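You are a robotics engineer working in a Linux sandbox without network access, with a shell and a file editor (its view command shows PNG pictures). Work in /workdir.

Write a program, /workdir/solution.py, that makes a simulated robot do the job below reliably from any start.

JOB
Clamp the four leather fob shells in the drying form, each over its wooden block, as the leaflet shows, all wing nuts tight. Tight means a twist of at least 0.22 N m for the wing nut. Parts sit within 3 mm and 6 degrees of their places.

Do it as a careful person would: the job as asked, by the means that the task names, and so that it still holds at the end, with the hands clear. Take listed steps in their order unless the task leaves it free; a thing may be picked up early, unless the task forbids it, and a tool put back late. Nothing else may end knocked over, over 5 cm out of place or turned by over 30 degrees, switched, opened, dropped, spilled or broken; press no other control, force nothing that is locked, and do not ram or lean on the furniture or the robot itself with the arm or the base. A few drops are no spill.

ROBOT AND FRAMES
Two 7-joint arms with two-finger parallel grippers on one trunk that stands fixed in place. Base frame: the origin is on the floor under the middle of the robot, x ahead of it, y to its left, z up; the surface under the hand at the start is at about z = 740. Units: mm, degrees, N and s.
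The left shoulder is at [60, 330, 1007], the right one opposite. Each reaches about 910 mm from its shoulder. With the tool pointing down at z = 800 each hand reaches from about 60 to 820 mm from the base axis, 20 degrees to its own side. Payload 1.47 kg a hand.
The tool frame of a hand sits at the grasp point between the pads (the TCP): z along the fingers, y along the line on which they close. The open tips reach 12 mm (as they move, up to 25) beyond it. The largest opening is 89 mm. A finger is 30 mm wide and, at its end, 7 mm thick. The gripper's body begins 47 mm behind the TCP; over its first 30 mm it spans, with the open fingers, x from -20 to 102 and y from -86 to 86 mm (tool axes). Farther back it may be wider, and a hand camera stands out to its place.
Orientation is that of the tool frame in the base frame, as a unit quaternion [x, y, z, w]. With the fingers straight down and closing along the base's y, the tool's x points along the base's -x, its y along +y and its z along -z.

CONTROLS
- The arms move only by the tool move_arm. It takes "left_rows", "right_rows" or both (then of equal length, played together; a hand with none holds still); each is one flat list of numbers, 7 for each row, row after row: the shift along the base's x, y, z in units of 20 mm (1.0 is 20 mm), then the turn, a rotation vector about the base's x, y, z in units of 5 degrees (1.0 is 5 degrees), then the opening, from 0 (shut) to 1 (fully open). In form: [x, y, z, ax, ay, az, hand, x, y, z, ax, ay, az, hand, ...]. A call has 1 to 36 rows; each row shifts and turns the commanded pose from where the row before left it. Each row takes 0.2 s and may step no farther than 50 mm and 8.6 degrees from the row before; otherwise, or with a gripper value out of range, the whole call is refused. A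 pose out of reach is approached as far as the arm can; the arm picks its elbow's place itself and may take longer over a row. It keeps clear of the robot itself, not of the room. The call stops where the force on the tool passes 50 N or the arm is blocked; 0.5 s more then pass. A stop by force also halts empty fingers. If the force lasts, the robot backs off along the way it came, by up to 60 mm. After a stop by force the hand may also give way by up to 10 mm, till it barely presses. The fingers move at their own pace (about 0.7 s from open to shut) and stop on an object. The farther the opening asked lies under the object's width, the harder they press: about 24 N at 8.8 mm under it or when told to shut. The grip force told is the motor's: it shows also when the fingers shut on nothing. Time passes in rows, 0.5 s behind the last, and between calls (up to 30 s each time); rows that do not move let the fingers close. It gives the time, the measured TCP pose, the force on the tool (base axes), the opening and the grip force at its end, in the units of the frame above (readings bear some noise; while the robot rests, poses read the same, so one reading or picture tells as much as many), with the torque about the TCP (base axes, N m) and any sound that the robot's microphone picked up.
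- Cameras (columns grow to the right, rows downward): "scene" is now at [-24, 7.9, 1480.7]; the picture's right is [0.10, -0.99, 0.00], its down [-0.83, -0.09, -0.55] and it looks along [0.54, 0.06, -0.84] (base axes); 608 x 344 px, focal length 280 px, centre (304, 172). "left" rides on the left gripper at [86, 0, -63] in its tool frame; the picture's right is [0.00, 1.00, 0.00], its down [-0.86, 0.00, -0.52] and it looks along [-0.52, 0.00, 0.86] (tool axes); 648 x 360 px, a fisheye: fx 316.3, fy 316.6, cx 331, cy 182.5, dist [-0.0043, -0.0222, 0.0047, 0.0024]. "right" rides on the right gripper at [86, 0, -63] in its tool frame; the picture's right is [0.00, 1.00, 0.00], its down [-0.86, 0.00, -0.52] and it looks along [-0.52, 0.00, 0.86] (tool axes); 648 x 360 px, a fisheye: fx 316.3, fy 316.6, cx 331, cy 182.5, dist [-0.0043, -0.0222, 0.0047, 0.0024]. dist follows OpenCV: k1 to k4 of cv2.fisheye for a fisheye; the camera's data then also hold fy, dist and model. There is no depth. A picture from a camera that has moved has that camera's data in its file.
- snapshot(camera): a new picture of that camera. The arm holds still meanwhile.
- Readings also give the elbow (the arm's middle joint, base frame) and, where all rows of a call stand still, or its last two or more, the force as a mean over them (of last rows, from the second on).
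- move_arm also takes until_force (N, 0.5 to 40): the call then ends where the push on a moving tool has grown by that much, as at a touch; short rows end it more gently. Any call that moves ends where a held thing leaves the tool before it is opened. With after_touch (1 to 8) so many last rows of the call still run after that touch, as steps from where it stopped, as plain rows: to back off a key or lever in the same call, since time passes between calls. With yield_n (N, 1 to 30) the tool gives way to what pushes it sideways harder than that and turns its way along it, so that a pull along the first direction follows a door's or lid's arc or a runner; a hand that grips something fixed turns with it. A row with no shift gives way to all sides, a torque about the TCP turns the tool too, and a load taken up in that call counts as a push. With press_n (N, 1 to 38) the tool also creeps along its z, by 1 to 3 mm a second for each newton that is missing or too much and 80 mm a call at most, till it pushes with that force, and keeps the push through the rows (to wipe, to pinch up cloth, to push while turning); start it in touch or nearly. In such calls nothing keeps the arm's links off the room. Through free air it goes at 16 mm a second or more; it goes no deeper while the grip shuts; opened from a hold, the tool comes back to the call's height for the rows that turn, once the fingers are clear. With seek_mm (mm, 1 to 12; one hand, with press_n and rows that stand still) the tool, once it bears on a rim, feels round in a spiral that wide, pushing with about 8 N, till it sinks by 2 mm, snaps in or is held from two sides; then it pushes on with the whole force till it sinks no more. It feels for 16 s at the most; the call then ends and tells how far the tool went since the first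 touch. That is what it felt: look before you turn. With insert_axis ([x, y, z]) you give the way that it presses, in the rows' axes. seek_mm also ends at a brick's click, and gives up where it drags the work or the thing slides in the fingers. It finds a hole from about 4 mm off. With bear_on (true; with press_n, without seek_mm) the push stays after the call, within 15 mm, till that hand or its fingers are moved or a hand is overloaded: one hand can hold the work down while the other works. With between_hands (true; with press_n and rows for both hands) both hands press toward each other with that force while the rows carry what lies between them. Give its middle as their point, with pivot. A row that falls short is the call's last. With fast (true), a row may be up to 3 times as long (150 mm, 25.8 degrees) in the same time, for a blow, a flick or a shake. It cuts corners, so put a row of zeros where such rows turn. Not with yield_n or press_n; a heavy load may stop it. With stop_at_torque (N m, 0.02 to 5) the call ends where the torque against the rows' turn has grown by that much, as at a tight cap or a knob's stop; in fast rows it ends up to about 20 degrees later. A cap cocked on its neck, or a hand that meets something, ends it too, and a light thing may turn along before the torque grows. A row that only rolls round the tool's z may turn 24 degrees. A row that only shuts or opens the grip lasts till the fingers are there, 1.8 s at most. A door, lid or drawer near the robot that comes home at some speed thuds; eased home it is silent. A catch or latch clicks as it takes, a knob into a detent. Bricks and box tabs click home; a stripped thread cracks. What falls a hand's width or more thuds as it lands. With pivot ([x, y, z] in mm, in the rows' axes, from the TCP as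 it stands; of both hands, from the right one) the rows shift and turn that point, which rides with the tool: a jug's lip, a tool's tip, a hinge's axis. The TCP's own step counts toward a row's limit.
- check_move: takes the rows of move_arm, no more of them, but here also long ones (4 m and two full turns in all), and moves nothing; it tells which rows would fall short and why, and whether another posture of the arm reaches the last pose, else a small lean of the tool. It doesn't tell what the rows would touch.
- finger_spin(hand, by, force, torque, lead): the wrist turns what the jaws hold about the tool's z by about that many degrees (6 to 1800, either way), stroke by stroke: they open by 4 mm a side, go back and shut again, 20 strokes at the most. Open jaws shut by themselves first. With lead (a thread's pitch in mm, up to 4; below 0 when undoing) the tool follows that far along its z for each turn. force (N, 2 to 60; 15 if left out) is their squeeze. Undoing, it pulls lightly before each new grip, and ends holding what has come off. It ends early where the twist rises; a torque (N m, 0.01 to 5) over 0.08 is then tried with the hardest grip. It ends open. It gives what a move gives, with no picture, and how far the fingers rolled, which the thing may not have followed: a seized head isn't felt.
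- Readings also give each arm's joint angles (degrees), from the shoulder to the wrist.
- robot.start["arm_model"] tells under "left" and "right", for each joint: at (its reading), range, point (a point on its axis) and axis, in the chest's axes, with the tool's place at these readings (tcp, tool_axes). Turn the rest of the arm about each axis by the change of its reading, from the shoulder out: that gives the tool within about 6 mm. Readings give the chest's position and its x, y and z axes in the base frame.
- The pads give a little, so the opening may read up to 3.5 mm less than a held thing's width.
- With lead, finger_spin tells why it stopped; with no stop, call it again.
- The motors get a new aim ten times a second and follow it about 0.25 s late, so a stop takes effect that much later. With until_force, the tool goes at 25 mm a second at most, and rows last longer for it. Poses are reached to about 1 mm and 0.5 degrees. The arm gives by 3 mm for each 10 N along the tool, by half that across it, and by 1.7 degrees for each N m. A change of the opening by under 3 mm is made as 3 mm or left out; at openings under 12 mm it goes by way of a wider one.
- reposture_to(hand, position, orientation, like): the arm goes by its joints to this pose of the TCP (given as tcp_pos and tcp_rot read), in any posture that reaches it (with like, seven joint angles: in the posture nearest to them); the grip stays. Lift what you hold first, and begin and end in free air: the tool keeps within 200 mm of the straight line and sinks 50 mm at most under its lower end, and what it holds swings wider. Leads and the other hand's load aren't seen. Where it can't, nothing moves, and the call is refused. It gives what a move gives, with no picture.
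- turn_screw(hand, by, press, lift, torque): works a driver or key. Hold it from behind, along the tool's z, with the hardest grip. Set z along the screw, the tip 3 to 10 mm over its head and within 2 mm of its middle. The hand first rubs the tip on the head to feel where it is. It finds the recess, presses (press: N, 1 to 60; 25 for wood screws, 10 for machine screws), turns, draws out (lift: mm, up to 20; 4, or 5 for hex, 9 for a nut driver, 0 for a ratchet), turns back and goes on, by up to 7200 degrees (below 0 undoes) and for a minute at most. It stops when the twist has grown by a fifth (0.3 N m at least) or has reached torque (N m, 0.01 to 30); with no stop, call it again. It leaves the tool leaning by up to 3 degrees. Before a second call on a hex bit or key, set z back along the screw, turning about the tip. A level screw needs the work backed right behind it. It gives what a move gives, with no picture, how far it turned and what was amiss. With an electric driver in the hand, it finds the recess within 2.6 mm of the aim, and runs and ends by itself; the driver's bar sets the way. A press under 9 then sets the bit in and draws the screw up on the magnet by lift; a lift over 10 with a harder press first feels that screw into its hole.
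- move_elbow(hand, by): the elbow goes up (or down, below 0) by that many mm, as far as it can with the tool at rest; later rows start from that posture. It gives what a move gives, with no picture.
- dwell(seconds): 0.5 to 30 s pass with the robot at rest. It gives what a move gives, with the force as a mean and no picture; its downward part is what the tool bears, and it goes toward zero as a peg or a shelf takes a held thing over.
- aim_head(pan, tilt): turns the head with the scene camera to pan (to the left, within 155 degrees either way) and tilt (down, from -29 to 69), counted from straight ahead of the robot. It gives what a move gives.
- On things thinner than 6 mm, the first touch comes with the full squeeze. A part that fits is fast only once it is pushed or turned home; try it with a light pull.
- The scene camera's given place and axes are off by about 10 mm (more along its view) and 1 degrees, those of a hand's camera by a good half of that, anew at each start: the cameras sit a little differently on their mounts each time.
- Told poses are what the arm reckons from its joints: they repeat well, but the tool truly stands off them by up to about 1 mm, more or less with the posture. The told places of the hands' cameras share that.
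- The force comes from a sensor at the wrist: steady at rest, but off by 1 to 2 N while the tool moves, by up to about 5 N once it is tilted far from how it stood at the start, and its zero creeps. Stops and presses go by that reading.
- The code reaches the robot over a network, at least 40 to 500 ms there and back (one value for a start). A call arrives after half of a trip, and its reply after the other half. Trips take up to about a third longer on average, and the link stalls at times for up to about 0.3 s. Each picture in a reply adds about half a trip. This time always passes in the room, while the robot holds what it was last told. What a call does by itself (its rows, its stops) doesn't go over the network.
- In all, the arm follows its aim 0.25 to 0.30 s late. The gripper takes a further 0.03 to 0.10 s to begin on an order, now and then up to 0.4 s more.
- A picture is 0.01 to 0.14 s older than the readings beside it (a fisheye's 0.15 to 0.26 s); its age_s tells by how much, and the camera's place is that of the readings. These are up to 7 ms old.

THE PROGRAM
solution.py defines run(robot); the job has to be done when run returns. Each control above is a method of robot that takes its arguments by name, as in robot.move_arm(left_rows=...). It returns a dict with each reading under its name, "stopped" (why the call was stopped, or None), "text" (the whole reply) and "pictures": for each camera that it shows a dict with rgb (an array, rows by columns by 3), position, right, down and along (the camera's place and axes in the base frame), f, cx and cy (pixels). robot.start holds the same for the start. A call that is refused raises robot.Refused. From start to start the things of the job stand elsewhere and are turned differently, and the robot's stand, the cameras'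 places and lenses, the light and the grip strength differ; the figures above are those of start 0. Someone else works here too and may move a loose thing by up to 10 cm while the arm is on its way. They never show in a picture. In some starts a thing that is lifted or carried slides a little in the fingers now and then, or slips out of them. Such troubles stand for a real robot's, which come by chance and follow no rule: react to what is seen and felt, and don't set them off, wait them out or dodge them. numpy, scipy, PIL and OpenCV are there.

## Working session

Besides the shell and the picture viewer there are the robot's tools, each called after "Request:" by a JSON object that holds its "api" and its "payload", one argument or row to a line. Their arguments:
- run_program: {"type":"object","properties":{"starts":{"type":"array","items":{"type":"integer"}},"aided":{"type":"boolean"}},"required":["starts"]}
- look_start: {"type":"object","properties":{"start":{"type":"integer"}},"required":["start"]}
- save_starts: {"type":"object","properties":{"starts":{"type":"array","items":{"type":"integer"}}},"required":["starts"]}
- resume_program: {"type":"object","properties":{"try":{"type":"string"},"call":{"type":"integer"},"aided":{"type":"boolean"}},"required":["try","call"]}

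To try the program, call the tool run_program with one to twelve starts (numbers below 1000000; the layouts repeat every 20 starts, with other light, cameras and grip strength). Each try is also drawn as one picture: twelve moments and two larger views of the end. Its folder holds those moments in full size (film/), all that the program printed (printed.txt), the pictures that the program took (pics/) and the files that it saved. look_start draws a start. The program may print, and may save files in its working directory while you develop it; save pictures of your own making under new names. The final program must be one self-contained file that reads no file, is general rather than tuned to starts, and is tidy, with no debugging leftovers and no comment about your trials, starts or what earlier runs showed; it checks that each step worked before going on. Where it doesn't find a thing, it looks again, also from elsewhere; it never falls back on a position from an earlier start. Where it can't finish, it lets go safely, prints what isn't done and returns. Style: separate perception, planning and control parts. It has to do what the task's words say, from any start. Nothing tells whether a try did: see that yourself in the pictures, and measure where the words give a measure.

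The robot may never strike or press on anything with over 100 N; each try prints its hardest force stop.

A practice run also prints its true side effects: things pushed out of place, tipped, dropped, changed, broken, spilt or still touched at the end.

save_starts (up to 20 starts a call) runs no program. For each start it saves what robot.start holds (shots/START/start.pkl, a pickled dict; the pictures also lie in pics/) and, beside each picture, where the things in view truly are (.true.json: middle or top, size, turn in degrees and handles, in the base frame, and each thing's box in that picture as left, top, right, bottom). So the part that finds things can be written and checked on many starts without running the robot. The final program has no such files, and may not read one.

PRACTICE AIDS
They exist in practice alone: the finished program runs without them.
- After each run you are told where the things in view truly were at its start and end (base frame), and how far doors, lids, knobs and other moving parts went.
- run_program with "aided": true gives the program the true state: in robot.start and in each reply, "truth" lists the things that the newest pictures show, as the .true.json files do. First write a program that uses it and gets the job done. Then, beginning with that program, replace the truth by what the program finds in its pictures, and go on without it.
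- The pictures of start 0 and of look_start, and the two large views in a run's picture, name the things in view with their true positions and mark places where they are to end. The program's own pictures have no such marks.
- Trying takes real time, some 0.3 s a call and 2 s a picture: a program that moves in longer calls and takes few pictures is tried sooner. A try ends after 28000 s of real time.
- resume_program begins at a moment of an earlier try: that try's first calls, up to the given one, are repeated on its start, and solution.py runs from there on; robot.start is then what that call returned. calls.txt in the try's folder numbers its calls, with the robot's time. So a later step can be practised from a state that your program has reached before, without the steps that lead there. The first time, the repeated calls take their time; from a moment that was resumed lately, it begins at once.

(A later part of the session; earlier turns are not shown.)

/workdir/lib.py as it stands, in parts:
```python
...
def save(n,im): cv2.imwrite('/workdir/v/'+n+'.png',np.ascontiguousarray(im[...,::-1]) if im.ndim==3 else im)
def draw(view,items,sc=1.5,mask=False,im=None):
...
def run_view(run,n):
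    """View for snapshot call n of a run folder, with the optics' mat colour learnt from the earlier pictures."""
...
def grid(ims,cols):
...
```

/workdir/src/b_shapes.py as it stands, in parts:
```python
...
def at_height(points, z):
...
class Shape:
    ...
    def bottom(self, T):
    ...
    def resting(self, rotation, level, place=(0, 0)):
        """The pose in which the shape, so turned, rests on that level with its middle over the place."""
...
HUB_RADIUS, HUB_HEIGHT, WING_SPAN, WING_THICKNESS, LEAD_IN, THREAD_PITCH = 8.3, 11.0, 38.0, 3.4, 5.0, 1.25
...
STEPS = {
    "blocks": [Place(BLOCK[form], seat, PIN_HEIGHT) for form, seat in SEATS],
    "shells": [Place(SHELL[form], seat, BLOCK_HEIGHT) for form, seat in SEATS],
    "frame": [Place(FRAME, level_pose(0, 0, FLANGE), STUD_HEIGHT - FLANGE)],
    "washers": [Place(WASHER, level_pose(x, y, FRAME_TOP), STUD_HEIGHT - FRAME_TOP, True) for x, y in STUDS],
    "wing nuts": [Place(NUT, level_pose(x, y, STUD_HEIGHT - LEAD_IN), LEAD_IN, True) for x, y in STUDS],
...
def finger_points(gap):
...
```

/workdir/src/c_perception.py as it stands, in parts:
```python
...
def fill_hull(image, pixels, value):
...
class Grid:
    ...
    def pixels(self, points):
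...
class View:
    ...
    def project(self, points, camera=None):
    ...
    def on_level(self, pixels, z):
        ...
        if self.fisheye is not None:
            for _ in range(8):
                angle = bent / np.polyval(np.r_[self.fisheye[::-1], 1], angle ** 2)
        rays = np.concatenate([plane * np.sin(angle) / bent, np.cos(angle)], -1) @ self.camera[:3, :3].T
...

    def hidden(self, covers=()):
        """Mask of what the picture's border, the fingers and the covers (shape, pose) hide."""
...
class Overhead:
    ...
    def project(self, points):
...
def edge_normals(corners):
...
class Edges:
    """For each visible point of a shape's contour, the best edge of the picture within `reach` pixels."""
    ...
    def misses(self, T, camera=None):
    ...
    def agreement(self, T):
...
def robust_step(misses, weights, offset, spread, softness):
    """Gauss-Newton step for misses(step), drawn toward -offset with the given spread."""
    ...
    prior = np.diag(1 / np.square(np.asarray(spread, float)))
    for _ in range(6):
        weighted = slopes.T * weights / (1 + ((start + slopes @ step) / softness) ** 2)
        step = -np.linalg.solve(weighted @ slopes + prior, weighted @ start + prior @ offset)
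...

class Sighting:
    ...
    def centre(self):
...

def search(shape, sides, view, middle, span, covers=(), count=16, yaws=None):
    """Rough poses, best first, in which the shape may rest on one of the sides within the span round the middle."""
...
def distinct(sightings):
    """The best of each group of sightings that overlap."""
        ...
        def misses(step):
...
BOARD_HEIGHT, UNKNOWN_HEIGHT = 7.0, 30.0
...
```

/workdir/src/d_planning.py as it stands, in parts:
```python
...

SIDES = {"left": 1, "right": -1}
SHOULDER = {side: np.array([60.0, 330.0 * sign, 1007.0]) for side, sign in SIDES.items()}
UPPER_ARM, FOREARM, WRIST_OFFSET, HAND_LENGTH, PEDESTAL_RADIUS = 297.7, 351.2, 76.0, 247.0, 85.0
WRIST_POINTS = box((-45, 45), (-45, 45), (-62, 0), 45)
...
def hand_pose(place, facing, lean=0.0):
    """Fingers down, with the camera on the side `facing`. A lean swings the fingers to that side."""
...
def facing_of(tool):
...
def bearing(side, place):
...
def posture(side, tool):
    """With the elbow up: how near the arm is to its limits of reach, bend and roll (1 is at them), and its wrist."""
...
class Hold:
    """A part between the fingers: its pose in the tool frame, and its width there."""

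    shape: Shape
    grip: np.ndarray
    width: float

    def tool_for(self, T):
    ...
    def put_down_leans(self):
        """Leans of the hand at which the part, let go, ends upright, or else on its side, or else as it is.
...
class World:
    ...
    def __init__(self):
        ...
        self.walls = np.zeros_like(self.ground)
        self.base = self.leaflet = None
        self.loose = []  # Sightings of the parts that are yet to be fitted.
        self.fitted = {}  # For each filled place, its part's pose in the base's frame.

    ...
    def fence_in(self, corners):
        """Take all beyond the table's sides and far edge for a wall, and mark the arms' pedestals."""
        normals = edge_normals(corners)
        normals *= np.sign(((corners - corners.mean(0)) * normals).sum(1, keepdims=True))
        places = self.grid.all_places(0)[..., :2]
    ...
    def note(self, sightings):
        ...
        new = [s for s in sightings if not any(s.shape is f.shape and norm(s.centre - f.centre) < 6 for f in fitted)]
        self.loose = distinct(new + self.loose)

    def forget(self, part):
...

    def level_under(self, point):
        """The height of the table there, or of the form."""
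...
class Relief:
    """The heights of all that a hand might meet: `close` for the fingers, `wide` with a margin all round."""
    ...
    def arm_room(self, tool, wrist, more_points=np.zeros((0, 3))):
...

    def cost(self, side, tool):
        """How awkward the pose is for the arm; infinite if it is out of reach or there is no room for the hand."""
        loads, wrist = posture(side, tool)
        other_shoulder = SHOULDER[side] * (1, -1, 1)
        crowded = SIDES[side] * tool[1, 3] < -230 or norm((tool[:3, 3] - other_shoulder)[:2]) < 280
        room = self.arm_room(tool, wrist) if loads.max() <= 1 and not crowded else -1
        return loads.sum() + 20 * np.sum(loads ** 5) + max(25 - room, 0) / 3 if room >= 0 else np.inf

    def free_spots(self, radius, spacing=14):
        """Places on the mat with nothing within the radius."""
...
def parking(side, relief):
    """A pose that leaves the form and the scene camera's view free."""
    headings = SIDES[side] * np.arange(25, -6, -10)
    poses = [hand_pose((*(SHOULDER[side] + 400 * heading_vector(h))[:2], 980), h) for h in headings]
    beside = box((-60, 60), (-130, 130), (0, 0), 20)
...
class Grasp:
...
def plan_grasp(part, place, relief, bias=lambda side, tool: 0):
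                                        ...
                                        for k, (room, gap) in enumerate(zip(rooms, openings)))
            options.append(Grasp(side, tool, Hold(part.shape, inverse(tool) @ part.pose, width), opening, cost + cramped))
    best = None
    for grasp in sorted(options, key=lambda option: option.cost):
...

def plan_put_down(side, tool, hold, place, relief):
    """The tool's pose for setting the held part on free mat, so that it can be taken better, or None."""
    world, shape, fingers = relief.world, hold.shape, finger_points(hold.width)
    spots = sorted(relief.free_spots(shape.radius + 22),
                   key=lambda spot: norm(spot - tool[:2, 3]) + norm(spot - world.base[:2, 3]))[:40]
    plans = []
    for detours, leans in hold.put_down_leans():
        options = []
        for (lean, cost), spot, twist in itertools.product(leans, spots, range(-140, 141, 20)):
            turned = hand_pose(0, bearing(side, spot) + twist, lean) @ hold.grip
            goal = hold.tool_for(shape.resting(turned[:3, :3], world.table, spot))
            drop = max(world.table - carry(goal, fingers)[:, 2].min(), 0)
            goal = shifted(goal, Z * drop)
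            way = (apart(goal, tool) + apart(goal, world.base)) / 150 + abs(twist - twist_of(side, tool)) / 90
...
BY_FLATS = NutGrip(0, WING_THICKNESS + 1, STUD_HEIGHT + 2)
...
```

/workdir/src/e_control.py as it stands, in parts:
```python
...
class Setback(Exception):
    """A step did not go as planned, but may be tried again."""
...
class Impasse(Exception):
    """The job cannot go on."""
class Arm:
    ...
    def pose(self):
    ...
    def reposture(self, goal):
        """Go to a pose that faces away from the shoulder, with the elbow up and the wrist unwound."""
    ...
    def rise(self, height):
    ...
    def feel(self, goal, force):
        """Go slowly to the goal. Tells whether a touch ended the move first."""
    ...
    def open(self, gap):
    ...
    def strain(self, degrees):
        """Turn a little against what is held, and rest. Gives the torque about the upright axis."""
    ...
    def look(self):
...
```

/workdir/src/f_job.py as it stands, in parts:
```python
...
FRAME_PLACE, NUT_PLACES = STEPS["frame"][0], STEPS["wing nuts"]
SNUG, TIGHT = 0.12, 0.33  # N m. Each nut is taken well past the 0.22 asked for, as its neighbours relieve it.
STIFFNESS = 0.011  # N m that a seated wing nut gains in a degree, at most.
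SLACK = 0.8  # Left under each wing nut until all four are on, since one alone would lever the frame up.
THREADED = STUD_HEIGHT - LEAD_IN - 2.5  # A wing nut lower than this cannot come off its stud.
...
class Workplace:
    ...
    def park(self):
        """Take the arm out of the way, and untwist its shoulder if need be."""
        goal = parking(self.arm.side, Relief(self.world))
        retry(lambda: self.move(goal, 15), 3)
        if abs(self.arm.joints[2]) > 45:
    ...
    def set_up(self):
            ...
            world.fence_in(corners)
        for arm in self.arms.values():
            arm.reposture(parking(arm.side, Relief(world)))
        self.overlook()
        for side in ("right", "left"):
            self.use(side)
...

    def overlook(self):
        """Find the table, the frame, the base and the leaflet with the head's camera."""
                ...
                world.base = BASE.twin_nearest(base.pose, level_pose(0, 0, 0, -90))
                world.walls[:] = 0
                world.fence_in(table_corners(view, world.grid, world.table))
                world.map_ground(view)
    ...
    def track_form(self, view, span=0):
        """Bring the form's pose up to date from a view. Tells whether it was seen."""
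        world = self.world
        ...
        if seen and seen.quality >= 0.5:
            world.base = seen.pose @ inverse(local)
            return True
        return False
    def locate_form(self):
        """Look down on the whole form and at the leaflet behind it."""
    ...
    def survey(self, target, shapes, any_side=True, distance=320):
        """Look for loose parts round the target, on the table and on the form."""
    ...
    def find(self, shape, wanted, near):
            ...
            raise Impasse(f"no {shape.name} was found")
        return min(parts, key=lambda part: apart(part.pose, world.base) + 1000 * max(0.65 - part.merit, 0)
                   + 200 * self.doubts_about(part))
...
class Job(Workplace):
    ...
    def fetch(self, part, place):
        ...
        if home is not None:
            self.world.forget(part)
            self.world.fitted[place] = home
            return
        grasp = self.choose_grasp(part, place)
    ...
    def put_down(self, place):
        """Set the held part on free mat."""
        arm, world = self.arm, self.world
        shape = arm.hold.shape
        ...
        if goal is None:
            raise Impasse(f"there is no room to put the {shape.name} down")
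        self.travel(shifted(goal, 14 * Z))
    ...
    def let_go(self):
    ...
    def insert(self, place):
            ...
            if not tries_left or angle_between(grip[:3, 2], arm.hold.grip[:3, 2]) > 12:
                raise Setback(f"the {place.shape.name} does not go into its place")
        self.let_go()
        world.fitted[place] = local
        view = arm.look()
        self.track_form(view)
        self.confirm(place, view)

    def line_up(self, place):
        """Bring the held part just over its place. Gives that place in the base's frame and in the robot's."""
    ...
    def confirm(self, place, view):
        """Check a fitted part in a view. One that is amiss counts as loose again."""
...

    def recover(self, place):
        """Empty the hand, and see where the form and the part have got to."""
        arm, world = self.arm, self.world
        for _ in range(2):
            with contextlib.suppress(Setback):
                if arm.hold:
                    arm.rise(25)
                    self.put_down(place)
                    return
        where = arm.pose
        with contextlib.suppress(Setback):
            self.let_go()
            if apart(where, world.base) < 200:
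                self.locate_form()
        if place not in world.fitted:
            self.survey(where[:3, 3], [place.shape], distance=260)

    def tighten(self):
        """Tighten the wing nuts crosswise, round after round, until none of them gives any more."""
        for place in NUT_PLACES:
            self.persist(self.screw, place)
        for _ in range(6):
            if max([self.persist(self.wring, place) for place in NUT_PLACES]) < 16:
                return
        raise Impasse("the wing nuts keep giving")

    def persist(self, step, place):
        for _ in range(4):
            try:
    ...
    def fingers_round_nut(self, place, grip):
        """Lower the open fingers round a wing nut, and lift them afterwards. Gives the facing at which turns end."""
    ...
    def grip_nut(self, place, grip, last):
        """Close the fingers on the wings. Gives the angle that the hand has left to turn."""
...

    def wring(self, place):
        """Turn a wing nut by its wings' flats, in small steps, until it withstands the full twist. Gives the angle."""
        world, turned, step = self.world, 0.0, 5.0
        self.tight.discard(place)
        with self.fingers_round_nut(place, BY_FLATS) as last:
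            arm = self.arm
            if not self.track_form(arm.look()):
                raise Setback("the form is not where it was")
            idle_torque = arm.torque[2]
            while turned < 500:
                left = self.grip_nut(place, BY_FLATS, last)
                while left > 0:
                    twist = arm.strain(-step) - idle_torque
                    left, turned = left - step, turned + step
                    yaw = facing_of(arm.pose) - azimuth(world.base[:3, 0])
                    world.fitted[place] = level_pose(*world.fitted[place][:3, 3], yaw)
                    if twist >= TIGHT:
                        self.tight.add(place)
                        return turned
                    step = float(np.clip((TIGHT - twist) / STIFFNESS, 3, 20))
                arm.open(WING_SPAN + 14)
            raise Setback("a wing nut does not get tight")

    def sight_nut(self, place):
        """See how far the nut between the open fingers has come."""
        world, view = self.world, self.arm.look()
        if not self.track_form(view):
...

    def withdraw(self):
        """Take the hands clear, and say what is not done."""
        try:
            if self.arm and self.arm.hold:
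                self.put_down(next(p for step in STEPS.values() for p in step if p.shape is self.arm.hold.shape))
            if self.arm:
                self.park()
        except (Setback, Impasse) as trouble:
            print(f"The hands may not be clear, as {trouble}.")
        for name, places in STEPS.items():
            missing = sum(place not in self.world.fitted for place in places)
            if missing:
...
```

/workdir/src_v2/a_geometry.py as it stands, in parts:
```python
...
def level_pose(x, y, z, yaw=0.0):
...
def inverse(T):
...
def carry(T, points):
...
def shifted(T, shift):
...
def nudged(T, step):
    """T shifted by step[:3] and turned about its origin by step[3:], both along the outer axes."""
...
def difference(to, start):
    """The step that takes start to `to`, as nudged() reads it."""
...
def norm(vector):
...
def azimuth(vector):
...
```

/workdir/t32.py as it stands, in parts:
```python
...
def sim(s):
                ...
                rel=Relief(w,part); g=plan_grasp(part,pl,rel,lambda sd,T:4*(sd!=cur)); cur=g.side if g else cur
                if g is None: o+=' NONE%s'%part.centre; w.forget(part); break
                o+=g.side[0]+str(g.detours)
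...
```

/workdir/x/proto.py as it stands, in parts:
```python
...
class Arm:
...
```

```bash
cd /workdir && cp -r src src_v3 && python3 - <<'EOF'
import re
def sub(f,a,b):
    s=open(f).read(); assert s.count(a)==1,(f,a,s.count(a)); open(f,'w').write(s.replace(a,b))
P='src/c_perception.py'; D='src/d_planning.py'; J='src/f_job.py'; E='src/e_control.py'
sub(P,'''def search(shape, sides''','''def tempered(sighting, guess, view, covers):
    """The fitted pose, drawn back to the guess in each direction that only a few, far or slanting edges vouch for."""
    T = sighting.pose
    edges = Edges(sighting.shape, T, view, view.hidden(covers), 2)
    step = robust_step(lambda s: edges.misses(nudged(T, s)), edges.agreement(T), difference(T, guess),
                       (0.2, 0.2, 0.3, 0.01, 0.01, 0.2), softness=100)
    return nudged(T, step)


def search(shape, sides''')
sub(J,'''            world.base = seen.pose @ inverse(local)
            return True''','''            world.base = (seen.pose if span else tempered(seen, guess, view, covers)) @ inverse(local)
            return True''')
sub(J,'''        """Bring the form's pose up to date from a view. Tells whether it was seen."""''',
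'''        """Bring the form's pose up to date from a close view, or from a full one if it may have moved by a span.

        Tells whether it was seen.
        """''')
# parking and the other arm
sub(D,'''        self.base = self.leaflet = None
''','''        self.base = self.leaflet = None
        self.parking = {}  # For each side, where its hand waits while the other one works.
''')
sub(D,'''    def level_under(self''','''    def vacate(self, part):
        """Note that a loose part has been picked up, which leaves the ground under it bare."""
        self.forget(part)
        height = BOARD_HEIGHT * (part.shape.bottom(part.pose) > self.table + BOARD_HEIGHT / 2)
        bare = np.zeros_like(self.ground)
        fill_hull(bare, self.grid.pixels(carry(part.pose, part.shape.points)), 1)
        self.ground[bare > 0] = height

    def level_under(self''')
sub(D,'''    def cost(self, side, tool):
        """How awkward the pose is for the arm; infinite if it is out of reach or there is no room for the hand."""
        loads, wrist = posture(side, tool)
        other_shoulder = SHOULDER[side] * (1, -1, 1)
        crowded = SIDES[side] * tool[1, 3] < -230 or norm((tool[:3, 3] - other_shoulder)[:2]) < 280
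        room = self.arm_room(tool, wrist) if loads.max() <= 1 and not crowded else -1
''','''    def crowds(self, side, tool, wrist):
        """Whether the hand comes near the other arm, which is parked over the line from its shoulder to its hand."""
        other = OTHER[side]
        parked = np.linspace(SHOULDER[other], self.world.parking[other][:3, 3], 10)[:, None, :2]
        hand = np.array([tool[:3, 3], carry(tool, (0, 0, -HAND_LENGTH)), wrist])[:, :2]
        distances = np.linalg.norm(parked - hand, axis=2)
        return distances.min() < 220 or distances[0, 0] < 280 or SIDES[side] * tool[1, 3] < -230

    def cost(self, side, tool):
        """How awkward the pose is for the arm; infinite if it is out of reach or there is no room for the hand."""
        loads, wrist = posture(side, tool)
        room = self.arm_room(tool, wrist) if loads.max() <= 1 and not self.crowds(side, tool, wrist) else -1
''')
sub(D,'''SIDES = {"left": 1, "right": -1}
''','''SIDES = {"left": 1, "right": -1}
OTHER = {"left": "right", "right": "left"}
''')
sub(D,'''SHOULDER[side] + 400 * heading_vector(h)''','''SHOULDER[side] + 350 * heading_vector(h)''')
sub(J,'''        goal = parking(self.arm.side, Relief(self.world))
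''','''        goal = self.world.parking[self.arm.side]
''')
sub(J,'''        for arm in self.arms.values():
            arm.reposture(parking(arm.side, Relief(world)))
        self.overlook()
''','''        self.stow()
        self.overlook()
        self.stow()
''')
sub(J,'''    def overlook(self):''','''    def stow(self):
        """Choose where the hands wait, as far as the walls are known, and bring both there."""
        for side, arm in self.arms.items():
            self.world.parking[side] = parking(side, Relief(self.world))
            arm.reposture(self.world.parking[side])

    def overlook(self):''')
sub(J,'''        self.world.forget(part)
        arm.hold = Hold(part.shape, shifted(hold.grip, shortfall), arm.gap)
''','''        self.world.vacate(part)
        arm.hold = Hold(part.shape, shifted(hold.grip, shortfall), arm.gap, part.pose)
''')
sub(D,'''    """A part between the fingers: its pose in the tool frame, and its width there."""

    shape: Shape
    grip: np.ndarray
    width: float
''','''    """A part between the fingers: its pose in the tool frame, its width there, and where it lay."""

    shape: Shape
    grip: np.ndarray
    width: float
    origin: np.ndarray
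''')
sub(D,'''            options.append(Grasp(side, tool, Hold(part.shape, inverse(tool) @ part.pose, width), opening, cost + cramped))
''','''            hold = Hold(part.shape, inverse(tool) @ part.pose, width, part.pose)
            options.append(Grasp(side, tool, hold, opening, cost + cramped))
''')
EOF
sed -n '/^def plan_put_down/,/^@dataclass/p' src/d_planning.py >/dev/null
sed -i 's/w.forget(part)$/w.vacate(part)/' t32.py; grep -n vacate t32.py; python3 t32.py | grep -v "^layout" | cut -d'|' -f3-
```

```text
40:                w.vacate(part)
 l0(1) | r0(5) r0(2) r0(6) r0(7) | r1r0(0) r0(3) r1r0(1) r0(1) | ['r0', 'r0', 'l0', 'l0']
 r0(9) | r0(2) r0(5) r0(7) r0(7) | r0(2) r1r0(1) r1r0(2) r0(0) | ['r2', 'l0', 'l1', 'l0']
 l0(3) | r0(6) r0(4) r0(7) r0(7) | r0(3) r3r1r0(0) r1r0(0) r0(0) | ['r0', 'r0', 'l0', 'l0']
 l0(2) | r0(4) r0(5) r0(2) r0(17) | r0(1) r0(6) r1r0(0) | ['r0', 'l0', 'l0', 'l0']
 l0(1) | r0(7) l0(9) l0(0) l0(14) | r0(8) r0(30) r1r0(0) r1l0(6) | ['r3', 'l0', 'r0', 'l0']
  |  |  | ['r0', 'l0', 'r0', 'l6']
 l0(3) | r0(5) r0(2) r0(5) r0(16) | l1r0(4) r0(2) r0(3) r1r0(14) | ['l0', 'r0', 'l0', 'l0']
 l0(1) | r0(4) r0(7) r0(2) l0(18) | r0(4) r0(8) r1r0(1) r1r0(18) | ['r0', 'l0', 'l0', 'l0']
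 l0(2) | r0(4) r0(15) r0(2) r0(18) | r1r0(2) r1r0(15) r0(1) r0(42) | ['r0', 'l0', 'l0', 'l0']
 l0(2) | r0(4) r0(2) r0(4) r0(17) | l1r0(4) r0(2) r0(3) r1r0(15) | ['r0', 'l0', 'l0', 'l0']
 l0(1) | r0(4) r0(1) r0(3) r0(10) | r0(1) r1r0(0) r0(2) r3r1r0(8) | ['r0', 'r0', 'r0', 'l0']
 l0(5) | l0(1) l0(1) r0(10) r0(8) | l1l0(4) r0(4) r0(2) r0(4) | ['l0', 'r0', 'l0', 'l0']
 l0(0) | r0(5) r0(2) r0(5) r0(6) | r1r0(1) r1r0(1) r0(0) r0(0) | ['r0', 'r0', 'r1', 'l0']
 r0(4) | r0(2) r0(4) r0(7) r0(9) | r0(3) r0(4) r3r1r0(0) r1r0(2) | ['l0', 'r0', 'l0', 'l0']
 l0(1) | r0(5) l0(11) l0(0) l0(15) | r0(6) r0(28) r1r0(1) r1r0(26) | ['r1', 'l0', 'l0', 'l0']
 l0(0) | r0(5) r0(2) r0(4) r0(7) | r1r0(0) r0(3) r0(0) r3r1r0(2) | ['r0', 'r0', 'l0', 'l0']
 l0(3) | r0(5) r0(2) r0(5) r0(16) | r1r0(4) r0(2) r0(3) r1r0(17) | ['r0', 'l0', 'l0', 'l0']
 l0(3) | r0(5) r0(2) r0(5) r0(17) | r1r0(0) r0(2)  NONE[192.6 174.2 747.6] r1r0(15) | ['l0', 'l0', 'l0', 'l0']
 l0(1) | r0(5) r0(2) r0(5) r0(8) |  NONE[ 631.8 -187.7  748.4] r0(1) r0(3) r1r0(2) | ['r0', 'r0', 'l0', 'l0']
 l0(1) | r0(4) r0(8) r0(2) r0(18) | l1r0(4) r0(8) r0(2) r1r0(16) | ['r0', 'l0', 'r0', 'l0']
```

```bash
cd /workdir && for s in 117 118; do grep -E "identify wing|grasp .* w 3[0-9]|== install wing|PRINT|spot.*wing|put_down" runs/015_start$s/log.txt | awk -F'[][ ]' '$2<60 || $2>330' | cut -c1-210; done
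```

```text
[24 54] spot washer [ 396. -191.  750.] t5 m0.94; washer [ 461. -192.  749.] t7 m0.93; washer [ 330. -192.  749.] t6 m0.92; washer [ 527. -191.  750.] t7 m0.91; wing nut [ 312. -131.  748.] t91 m0.83
[26 59] spot washer [ 331. -188.  749.] t4 m0.95; washer [ 462. -188.  749.] t4 m0.94; washer [ 527. -189.  750.] t5 m0.93; wing nut [ 462. -260.  752.] t5 m0.88; wing nut [ 397. -260.  752.] t12 m0.84
[28 64] spot washer [ 527. -184.  748.] t8 m0.93; wing nut [ 450. -430.  748.] t91 m0.88; wing nut [ 462. -260.  756.] t3 m0.85; wing nut [ 398. -260.  757.] t2 m0.82; washer [ 462. -182.  746.] t1 m0.74; wing 
[48 110] spot square block [290. 238. 749.] t8 m0.96; oval block [270. 321. 750.] t9 m0.92; oval block [393. 311. 754.] t0 m0.90; square block [465. 312. 747.] t8 m0.80; wing nut [226. 175. 751.] t114 m0.60; sq
[52 121] grasp left [392.1 298.  770.7] tw 90 ln 2 w 34.8/51 cost 6.2 det 0
[56 129] grasp left [391.7 300.5 774.4] tw 89 ln 1 w 34.8/51 cost 5.6 det 0
[356 560] == install wing nut [108.  45.] real 1416
[356 560] grasp right [ 305.3 -125.7  764.5] tw 102 ln 0 w 38.1/54 cost 78.0 det 1
[362 570] identify wing nut c[ 312.3 -131.1  747.9] yaw 51.8 tilt 90.6 q0.90 d0.80 v1.00 -> wing nut c[ 312.6 -131.4  747.8] yaw 53.0 tilt 92.5 q0.68 d0.80 v1.00  TRUE wing nut [398.0, -260.0, 757.0] yaw 82.0 t
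[362 570] grasp right [ 305.5 -126.   764.5] tw 103 ln 0 w 38.1/54 cost 74.0 det 1
[367 580] == put_down wing nut [108.  45.] real 1442
[374 596] grasp right [396.1  76.1 772.1] tw -101 ln 0 w 38.0/54 cost 0.5 det 0
[378 600] identify wing nut c[396.1  76.1 750.8] yaw -140.8 tilt 0.0 q1.00 d1.00 v1.00 -> wing nut c[393.   87.2 752.4] yaw 33.5 tilt 3.1 q0.70 d0.80 v1.00  TRUE square form block [499.0, 126.0, 763.0] yaw -89.
[378 600] grasp right [394.   86.7 773.6] tw -108 ln 3 w 38.0/54 cost 0.4 det 0
[455 718] == install wing nut [-108.  -45.] real 2088
[455 718] grasp right [ 461.8 -261.8  772.9] tw -6 ln 5 w 38.0/54 cost 4.0 det 0
[459 722] identify wing nut c[ 461.6 -260.1  751.8] yaw 93.7 tilt 4.7 q0.96 d0.80 v1.00 -> wing nut c[ 461.3 -260.2  756.7] yaw 94.3 tilt 1.2 q0.80 d0.80 v1.00  TRUE wing nut [398.0, -260.0, 757.0] yaw 82.0 til
[459 722] grasp right [ 461.7 -260.1  777.9] tw -6 ln 1 w 38.0/54 cost 2.5 det 0
[535 836] == install wing nut [108. -45.] real 2696
[535 836] grasp left [233.5 169.2 767.9] tw 8 ln 0 w 38.1/54 cost 196.2 det 3
[541 845] identify wing nut c[225.6 174.7 750.5] yaw 55.4 tilt 114.3 q0.65 d0.80 v1.00 -> wing nut c[192.6 174.2 747.6] yaw 179.3 tilt 21.8 q0.55 d0.80 v1.00  TRUE brass washer [485.0, 187.0, 771.0] yaw 120.0 t
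[541 845] grasp left [198.5 165.4 770. ] tw 139 ln 15 w 38.0/54 cost 32.9 det 0
[545 855] PRINT Trying again, as the fingers closed to 0 mm, not 38 mm.
[550 861] grasp right [ 401.  -261.3  772.5] tw -11 ln 12 w 38.0/54 cost 5.1 det 0
[558 874] identify wing nut c[ 396.7 -260.1  751.8] yaw 90.3 tilt 12.1 q0.91 d0.80 v1.00 -> wing nut c[ 397.3 -260.5  756.3] yaw 82.3 tilt 0.7 q0.78 d0.80 v1.00  TRUE wing nut [398.0, -260.0, 757.0] yaw 82.0 ti
[558 874] grasp right [ 397.6 -260.6  777.6] tw -19 ln 1 w 38.0/54 cost 3.9 det 0
[634 989] == install wing nut [-108.   45.] real 3392
[634 989] grasp left [198.9 168.3 771.4] tw -41 ln 18 w 38.0/54 cost 36.8 det 0
[641 1000] identify wing nut c[192.6 174.2 747.6] yaw 179.3 tilt 21.8 q0.55 d0.80 v1.00 -> None  TRUE brass washer [485.0, 187.0, 771.0] yaw 120.0 tilt 0
[645 1010] grasp right [ 451.5 -421.2  764.9] tw 93 ln 0 w 38.1/54 cost 68.1 det 1
[653 1024] identify wing nut c[ 449.9 -429.9  748.4] yaw -10.4 tilt 90.5 q0.96 d0.80 v1.00 -> wing nut c[ 449.7 -430.2  748.2] yaw -9.6 tilt 91.0 q0.74 d0.80 v1.00  TRUE wing nut [450.0, -430.0, 748.0] yaw 170.
[653 1024] grasp right [ 451.2 -421.4  764.9] tw 94 ln 0 w 38.0/54 cost 64.1 det 1
[657 1031] == put_down wing nut [-108.   45.] real 3444
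[665 1048] grasp right [ 648.3 -258.7  776.1] tw -81 ln 25 w 38.0/54 cost 14.9 det 0
[669 1052] identify wing nut c[ 648.6 -259.8  750.8] yaw -163.9 tilt 0.0 q1.00 d1.00 v1.00 -> None  TRUE wing nut [649.0, -248.0, 751.0] yaw 9.0 tilt 0
[671 1055] spot wing nut [ 649. -248.  749.] t11 m0.78
[671 1055] grasp right [ 648.4 -251.3  774.3] tw -82 ln 15 w 38.0/54 cost 15.1 det 0
[675 1060] identify wing nut c[ 648.6 -247.6  749.2] yaw 15.9 tilt 10.9 q0.84 d0.80 v1.00 -> wing nut c[ 646.4 -247.   746.8] yaw 9.7 tilt 2.3 q0.64 d0.80 v1.00  TRUE wing nut [649.0, -248.0, 751.0] yaw 9.0 til
[675 1060] grasp right [ 647.  -246.4  772.1] tw -88 ln 23 w 38.0/54 cost 15.8 det 0
[970 1492] PRINT The shells are clamped and all wing nuts are tight.
[23 66] spot washer [ 522. -234.  750.] t5 m0.92; washer [ 393. -250.  750.] t5 m0.92; washer [ 458. -242.  751.] t2 m0.91; washer [ 327. -258.  748.] t7 m0.89; wing nut [ 633. -188.  745.] t90 m0.84; wing nut 
[25 72] spot washer [ 327. -254.  748.] t4 m0.95; washer [ 522. -232.  750.] t5 m0.93; wing nut [ 577. -384.  746.] t93 m0.88; washer [ 457. -237.  745.] t3 m0.87; wing nut [ 466. -311.  752.] t8 m0.84; wing nu
[27 79] spot wing nut [ 466. -311.  756.] t3 m0.86; wing nut [ 402. -318.  756.] t3 m0.85; wing nut [ 576. -383.  747.] t92 m0.84; washer [ 456. -230.  744.] t3 m0.74; wing nut [ 389. -245.  752.] t128 m0.56
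[46 133] spot square block [325. 164. 746.] t1 m0.98; oval block [431. 185. 749.] t9 m0.95; square block [465. 260. 752.] t4 m0.85; square shell [593. 268. 752.] t9 m0.77; oval shell [268. 338. 752.] t8 m0.67; 
[48 139] spot oval block [663. 361. 747.] t0 m0.98; oval block [432. 184. 749.] t8 m0.95; square shell [392. 375. 753.] t1 m0.83; square block [465. 253. 736.] t10 m0.79; square shell [593. 268. 752.] t9 m0.79;
[50 146] grasp left [439.8 185.3 770.5] tw 46 ln 8 w 34.8/51 cost 3.2 det 0
[54 155] grasp left [440.5 185.2 772.6] tw 46 ln 9 w 34.8/51 cost 2.6 det 0
[331 690] identify wing nut c[ 396.  -133.7  748.5] yaw -64.6 tilt 90.0 q1.00 d1.00 v1.00 -> wing nut c[ 395.8 -131.8  748.8] yaw -64.9 tilt 89.2 q0.79 d0.80 v1.00  TRUE brass washer [495.0, -113.0, 771.0] yaw 
[331 690] grasp left [ 403.9 -128.   765.1] tw 78 ln 0 w 37.6/54 cost 60.1 det 1
[335 701] == put_down wing nut [108.  45.] real 1536
[340 713] grasp left [396.4 -92.6 772.5] tw 85 ln 0 w 38.0/54 cost 3.6 det 0
[344 718] identify wing nut c[396.4 -92.6 751.2] yaw -56.9 tilt 0.0 q1.00 d1.00 v1.00 -> wing nut c[ 390.  -102.1  751.4] yaw 124.9 tilt 1.5 q0.81 d0.80 v1.00  TRUE brass washer [495.0, -113.0, 771.0] yaw 115.0
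[344 718] grasp left [ 390.5 -101.9  772.6] tw 87 ln 2 w 38.0/54 cost 3.4 det 0
[418 869] == install wing nut [-108.  -45.] real 2339
[418 869] grasp right [ 466.  -311.6  777. ] tw 9 ln 3 w 38.0/54 cost 2.6 det 0
[422 875] identify wing nut c[ 465.5 -310.7  755.8] yaw 101.7 tilt 2.5 q0.93 d0.80 v1.00 -> wing nut c[ 465.6 -311.2  756.6] yaw 100.9 tilt 1.5 q0.81 d0.80 v1.00  TRUE wing nut [403.0, -318.0, 757.0] yaw 89.0 t
[422 875] grasp right [ 466.2 -311.1  777.8] tw 8 ln 2 w 38.0/54 cost 1.3 det 0
[499 1029] == install wing nut [108. -45.] real 3161
[499 1029] grasp right [ 402.  -319.1  776.8] tw -3 ln 3 w 38.0/54 cost 4.5 det 0
[504 1037] identify wing nut c[ 401.7 -318.2  755.6] yaw 89.0 tilt 2.6 q0.93 d0.80 v1.00 -> wing nut c[ 401.9 -318.6  756.6] yaw 89.2 tilt 1.2 q0.80 d0.80 v1.00  TRUE wing nut [403.0, -318.0, 757.0] yaw 89.0 ti
[504 1037] grasp right [ 402.3 -318.8  777.9] tw -3 ln 1 w 38.0/54 cost 3.4 det 0
[576 1180] == install wing nut [-108.   45.] real 3934
[576 1180] grasp right [ 574.1 -375.1  762.6] tw 114 ln 0 w 38.1/54 cost 63.3 det 1
[582 1192] identify wing nut c[ 577.  -383.6  745.9] yaw 18.9 tilt 93.0 q0.96 d0.80 v1.00 -> wing nut c[ 576.  -383.6  747.8] yaw 19.0 tilt 92.0 q0.70 d0.80 v1.00  TRUE wing nut [577.0, -383.0, 748.0] yaw -161.
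[582 1192] grasp right [ 573.  -375.2  764.5] tw 114 ln 0 w 38.0/54 cost 61.0 det 1
[586 1202] == put_down wing nut [-108.   45.] real 3960
[590 1213] grasp right [ 690.  -218.7  772.5] tw 80 ln 0 w 38.0/54 cost 2.9 det 0
[594 1218] identify wing nut c[ 690.  -218.7  751.2] yaw 0.3 tilt 0.0 q1.00 d1.00 v1.00 -> wing nut c[ 688.  -226.4  750.3] yaw 176.2 tilt 2.5 q0.76 d0.80 v1.00  TRUE wing nut [689.0, -226.0, 751.0] yaw 176.0 t
[594 1218] grasp right [ 687.9 -225.5  771.5] tw -103 ln 2 w 38.0/54 cost 3.4 det 0
[890 1807] PRINT The shells are clamped and all wing nuts are tight.
```

```bash
cd /workdir && python3 - <<'EOF'
import glob,re,collections
import numpy as np
Q=collections.defaultdict(list)
for f in glob.glob('runs/01[345]_start*/log.txt'):
    for l in open(f):
        m=re.search(r'^\[(\d+).*identify .*? -> (.*?) c\[([^]]*)\] yaw (\S+) tilt (\S+) q(\S+) d(\S+) v(\S+)',l)
        if m:
            q,d,v=map(float,m.groups()[5:]); Q[m[2]].append((round(q*(.6+.4*d)*min(v+.4,1),2),f[5:17],m[1]))
for k,v in Q.items(): v.sort(); print(k,len(v),v[:7],np.percentile([x[0] for x in v],[10,50,90]))
EOF
cat > t30.py <<'EOF'
from lib import *
ims=[]
for n in (48,539,541):
    try: v=run_view('015_start117',n)
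    except Exception as e: print(n,e); continue
    im=draw(v,[],sc=1.2,im=v.raw)
    for p in ((226,175,751),(192.6,174.2,747.6)):
        u=v.project(np.array(p,float))*1.2; cv2.circle(im,(int(u[0]),int(u[1])),25,(255,0,0),1)
    ims.append(im)
save('a',grid(ims,2))
EOF
python3 t30.py; ls runs/015_start117/look5[34]*
```

```text
oval block 51 [(0.64, '015_start125', '107'), (0.68, '015_start117', '87'), (0.68, '015_start125', '65'), (0.73, '015_start116', '92'), (0.74, '015_start117', '56'), (0.75, '015_start115', '54'), (0.77, '013_start102', '91')] [0.75 0.86 0.95]
square block 46 [(0.54, '013_start103', '65'), (0.62, '013_start108', '67'), (0.62, '015_start116', '76'), (0.66, '013_start100', '66'), (0.68, '015_start125', '125'), (0.69, '015_start117', '116'), (0.71, '013_start107', '66')] [0.685 0.86  0.945]
oval shell 49 [(0.56, '015_start122', '179'), (0.57, '015_start113', '133'), (0.57, '015_start122', '136'), (0.58, '013_start107', '121'), (0.59, '013_start102', '128'), (0.59, '013_start103', '118'), (0.59, '015_start131', '128')] [0.59  0.64  0.712]
square shell 49 [(0.59, '013_start108', '137'), (0.65, '013_start103', '137'), (0.67, '013_start102', '148'), (0.67, '013_start105', '159'), (0.69, '015_start117', '191'), (0.69, '015_start125', '309'), (0.7, '015_start131', '187')] [0.69  0.75  0.802]
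frame 21 [(0.85, '013_start100', '192'), (0.86, '013_start104', '203'), (0.86, '013_start107', '197'), (0.86, '013_start108', '192'), (0.86, '015_start116', '211'), (0.86, '015_start117', '252'), (0.86, '015_start120', '224')] [0.86 0.87 0.89]
washer 86 [(0.56, '013_start107', '271'), (0.57, '013_start107', '392'), (0.61, '015_start116', '280'), (0.62, '013_start108', '272'), (0.65, '013_start107', '237'), (0.67, '013_start100', '212'), (0.67, '013_start109', '232')] [0.69 0.81 0.86]
wing nut 180 [(0.51, '013_start104', '742'), (0.51, '013_start108', '862'), (0.51, '015_start117', '541'), (0.52, '013_start106', '559'), (0.52, '013_start108', '826'), (0.53, '013_start101', '859'), (0.53, '013_start102', '401')] [0.599 0.7   0.76 ]
runs/015_start117/look539.pk
runs/015_start117/look54.pk
runs/015_start117/look541.pk
```

View /workdir/v/a.png

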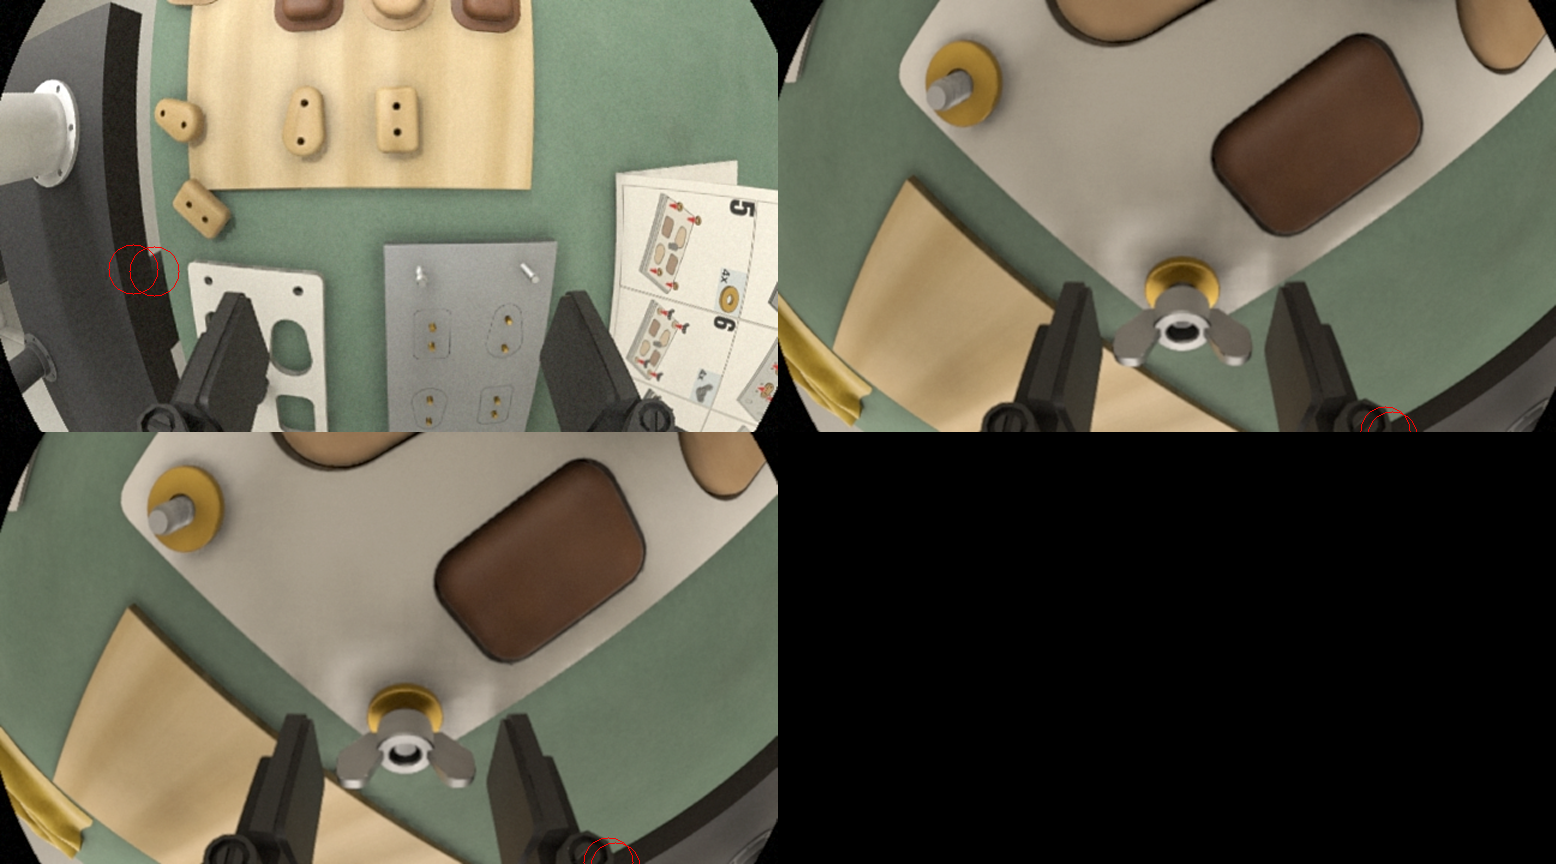

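```bash
cd /workdir && python3 - <<'EOF'
def sub(f,a,b):
    s=open(f).read(); assert s.count(a)==1,(f,a,s.count(a)); open(f,'w').write(s.replace(a,b))
P='src/c_perception.py'; D='src/d_planning.py'; J='src/f_job.py'; E='src/e_control.py'
# off the table
sub(D,'''        self.base = self.leaflet = None
''','''        self.corners = self.base = self.leaflet = None
''')
sub(D,'''        normals = edge_normals(corners)
        normals *=''','''        self.corners, self.walls = corners.astype(np.float32), np.zeros_like(self.ground)
        normals = edge_normals(corners)
        normals *=''')
sub(J,'''                world.walls[:] = 0
''','')
sub(D,'''        self.loose = distinct(new + self.loose)
''','''        on_table = [s for s in new if cv2.pointPolygonTest(self.corners, s.centre[:2].tolist(), True) > -15]
        self.loose = distinct(on_table + self.loose)
''')
sub(J,'''1000 * max(0.65 - part.merit, 0)''','''3000 * max(0.7 - part.merit, 0)''')
# put down
sub(D,'''    """The tool's pose for setting the held part on free mat, so that it can be taken better, or None."""
    world, shape, fingers = relief.world, hold.shape, finger_points(hold.width)
    spots = sorted(relief.free_spots(shape.radius + 22),
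                   key=lambda spot: norm(spot - tool[:2, 3]) + norm(spot - world.base[:2, 3]))[:40]
    plans = []
    for detours, leans in hold.put_down_leans():
        options = []
        for (lean, cost), spot, twist in itertools.product(leans, spots, range(-140, 141, 20)):
            turned = hand_pose(0, bearing(side, spot) + twist, lean) @ hold.grip
            goal = hold.tool_for(shape.resting(turned[:3, :3], world.table, spot))
            drop = max(world.table - carry(goal, fingers)[:, 2].min(), 0)
''','''    """The tool's pose for setting the held part down, so that it can be taken better, or None."""
    world, shape, fingers = relief.world, hold.shape, finger_points(hold.width)
    spots, plans = put_down_spots(side, tool, hold, relief), []
    for detours, leans in hold.put_down_leans():
        options = []
        for (lean, cost), spot, twist in itertools.product(leans, spots, range(-140, 141, 20)):
            turned = hand_pose(0, bearing(side, spot) + twist, lean) @ hold.grip
            goal = hold.tool_for(shape.resting(turned[:3, :3], spot[2], spot))
            drop = max(spot[2] - carry(goal, fingers)[:, 2].min(), 0)
''')
sub(D,'''def plan_put_down(''','''def put_down_spots(side, tool, hold, relief):
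    """Points of free mat within the hand's reach, near to it and to the form; failing that, where the part lay."""
    world, shape = relief.world, hold.shape
    for spare in (22, 8):
        spots = [spot for spot in at_height(relief.free_spots(shape.radius + spare), world.table)
                 if relief.cost(side, hand_pose(spot + 30 * Z, bearing(side, spot))) < np.inf]
        if len(spots) >= 3:
            return sorted(spots, key=lambda spot: norm(spot - tool[:3, 3]) + norm(spot - world.base[:3, 3]))[:40]
    return spots + [np.r_[shape.centre(hold.origin)[:2], shape.bottom(hold.origin)]]


def plan_put_down(''')
sub(J,'''        """Set the held part on free mat."""
''','''        """Set the held part aside."""
''')
sub(J,'''            raise Impasse(f"there is no room to put the {shape.name} down")''','''            raise Setback(f"there is no room to put the {shape.name} down")''')
sub(J,'''                raise Setback(f"the {place.shape.name} does not go into its place")
''','''                raise Setback(f"the {place.shape.name} does not go into its place")
            self.locate_form()
''')
sub(J,'''        self.track_form(view)
        self.confirm(place, view)
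''','''        self.track_form(view)
        if not self.confirm(place, view):
            self.locate_form()
''')
s=open(J).read(); a=s.index('    def recover(self, place):'); b=s.index('    def tighten(self):')
s=s[:a]+'''    def recover(self, place):
        """Empty the hand, and see where the form and the part have got to."""
        at_form = apart(self.arm.pose, self.world.base) < 200
        part_known = self.empty_hand(place) or place in self.world.fitted
        where = self.arm.pose[:3, 3]
        if at_form:
            with contextlib.suppress(Setback):
                self.locate_form()
        if not part_known:
            self.survey(where, [place.shape], distance=260)

    def empty_hand(self, place):
        """Set what is held aside, or else on what is under the hand. Tells whether a part was set aside."""
        arm = self.arm
        for _ in range(2):
            with contextlib.suppress(Setback):
                if arm.hold:
                    arm.rise(25)
                    self.put_down(place)
                    return True
        with contextlib.suppress(Setback):
            if arm.hold:
                arm.feel(shifted(arm.pose, Z * (self.world.table - arm.pose[2, 3])), 3)
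        with contextlib.suppress(Setback):
            self.let_go()
        return False

'''+s[b:]
a=s.index('    def wring(self, place):'); b=s.index('    def sight_nut(')
s=s[:a]+'''    def wring(self, place):
        """Turn a wing nut by its wings' flats, in small steps, until it withstands the full twist. Gives the angle."""
        world, turned = self.world, 0.0
        self.tight.discard(place)
        with self.fingers_round_nut(place, BY_FLATS) as last:
            arm = self.arm
            if not self.track_form(arm.look()):
                raise Setback("the form is not where it was")
            idle_torque = arm.torque[2]
            while turned < 500:
                left = self.grip_nut(place, BY_FLATS, last)
                twist, stiffness = arm.torque[2] - idle_torque, GRIP_STIFFNESS
                while left > 0:
                    step, before = float(np.clip((TIGHT - twist) / stiffness, 2, 20)), twist
                    twist = arm.strain(-step) - idle_torque
                    left, turned = left - step, turned + step
                    stiffness = max((twist - before) / step, NUT_STIFFNESS)
                    yaw = facing_of(arm.pose) + twist / GRIP_STIFFNESS - azimuth(world.base[:3, 0])
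                    world.fitted[place] = level_pose(*world.fitted[place][:3, 3], yaw)
                    if twist >= TIGHT:
                        self.tight.add(place)
                        return turned
                arm.open(WING_SPAN + 14)
            raise Setback("a wing nut does not get tight")

'''+s[b:]
a=s.index('    def withdraw(self):'); b=s.index('        for name, places in STEPS.items():\n            missing')
s=s[:a]+'''    def withdraw(self):
        """Take the hands clear, and say what is not done."""
        if self.arm and self.arm.hold:
            self.empty_hand(next(p for step in STEPS.values() for p in step if p.shape is self.arm.hold.shape))
        try:
            if self.arm:
                self.park()
        except Setback as trouble:
            print(f"The hands may not be clear, as {trouble}.")
'''+s[b:]
open(J,'w').write(s)
sub(J,'''SNUG, TIGHT = 0.12, 0.33  # N m. Each nut is taken well past the 0.22 asked for, as its neighbours relieve it.
STIFFNESS = 0.011  # N m that a seated wing nut gains in a degree, at most.
''','''SNUG, TIGHT = 0.12, 0.37  # N m. Each nut is taken well past the 0.22 asked for, as its neighbours relieve it.
NUT_STIFFNESS, GRIP_STIFFNESS = 0.011, 0.06  # N m gained in a degree while a seated nut turns, and while it stands.
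''')
sub(J,'''for place in NUT_PLACES]) < 16:''','''for place in NUT_PLACES]) < 18:''')
sub(J,'''        for _ in range(6):
            if max(''','''        for _ in range(8):
            if max(''')
EOF
python3 t32.py | cut -d'|' -f3- | grep -v ^layout | cut -c1-120 | head -20; grep -n "drop = \|goal = shifted(goal, Z \* drop)\|settled(" src/*.py
```

```text
 l0(1) | r0(5) r0(2) r0(6) r0(7) | r1r0(0) r0(3) r1r0(1) r0(1) | ['r0', 'r0', 'l0', 'l0']
 r0(9) | r0(2) r0(5) r0(7) r0(7) | r0(2) r1r0(1) r1r0(2) r0(0) | ['r2', 'l0', 'l1', 'l0']
 l0(3) | r0(6) r0(4) r0(7) r0(7) | r0(3) r3r1r0(1) r1r0(1) r0(0) | ['r0', 'r0', 'l0', 'l0']
 l0(2) | r0(4) r0(5) r0(2) r0(17) | r0(1) r0(6) r1r0(0) | ['r0', 'l0', 'l0', 'l0']
 l0(1) | r0(7) l0(9) l0(0) l0(14) | r0(8) r0(30) r1r0(0) r1l0(6) | ['r3', 'l0', 'r0', 'l0']
  |  |  | ['r0', 'l0', 'r0', 'l6']
 l0(3) | r0(5) r0(2) r0(5) r0(16) | l1l0(0) r0(6) r0(3) r1r0(14) | ['l0', 'r0', 'l0', 'l0']
 l0(1) | r0(4) r0(7) r0(2) l0(18) | r0(4) r0(8) r1r0(1) r1r0(16) | ['r0', 'l0', 'l0', 'l0']
 l0(2) | r0(4) r0(15) r0(2) r0(18) | r1r0(2) r1r0(15) r0(1) r0(42) | ['r0', 'l0', 'l0', 'l0']
 l0(2) | r0(4) r0(2) r0(4) r0(17) | l1l0(3) r0(6) r0(3) r1r0(15) | ['r0', 'l0', 'l0', 'l0']
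 l0(1) | r0(4) r0(1) r0(3) r0(10) | r0(1) r1r0(1) r0(2) r3r1r0(6) | ['r0', 'r0', 'r0', 'l0']
 l0(5) | l0(1) l0(1) r0(10) r0(8) | l1l0(1) r0(4) r0(2) r0(4) | ['l0', 'r0', 'l0', 'l0']
 l0(0) | r0(5) r0(2) r0(5) r0(6) | r1r0(1) r1r0(1) r0(0) r0(0) | ['r0', 'r0', 'r1', 'l0']
 r0(4) | r0(2) r0(4) r0(7) r0(9) | r0(3) r0(4) r3r1r0(0) r1r0(2) | ['l0', 'r0', 'l0', 'l0']
 l0(1) | r0(5) l0(11) l0(0) l0(15) | r0(6) r0(28) r1r0(0) r1l0(5) | ['r1', 'l0', 'l0', 'l0']
 l0(0) | r0(5) r0(2) r0(4) r0(7) | r1r0(0) r0(3) r0(0) r3r1r0(2) | ['r0', 'r0', 'l0', 'l0']
 l0(3) | r0(5) r0(2) r0(5) r0(16) | r1r0(4) r0(2) r0(3) r1r0(15) | ['r0', 'l0', 'l0', 'l0']
 l0(3) | r0(5) r0(2) r0(5) r0(17) | r1r0(0) r0(2)  NONE[192.6 174.2 747.6] r1r0(15) | ['l0', 'l0', 'l0', 'l0']
 l0(1) | r0(5) r0(2) r0(5) r0(8) |  NONE[ 631.8 -187.7  748.4] r0(1) r0(3) r1r0(2) | ['r0', 'r0', 'l0', 'l0']
 l0(1) | r0(4) r0(8) r0(2) r0(18) | l1l0(4) r0(12) r0(2) r1r0(16) | ['r0', 'l0', 'r0', 'l0']
src/d_planning.py:355:def settled(shape, T, level):
src/d_planning.py:382:            drop = max(spot[2] - carry(goal, fingers)[:, 2].min(), 0)
src/d_planning.py:383:            goal = shifted(goal, Z * drop)
src/d_planning.py:389:            grasp = plan_grasp(Sighting(shape, settled(shape, goal @ hold.grip, world.table)), place, relief)
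src/f_job.py:378:        landing = settled(shape, arm.pose @ arm.hold.grip, world.table)
```

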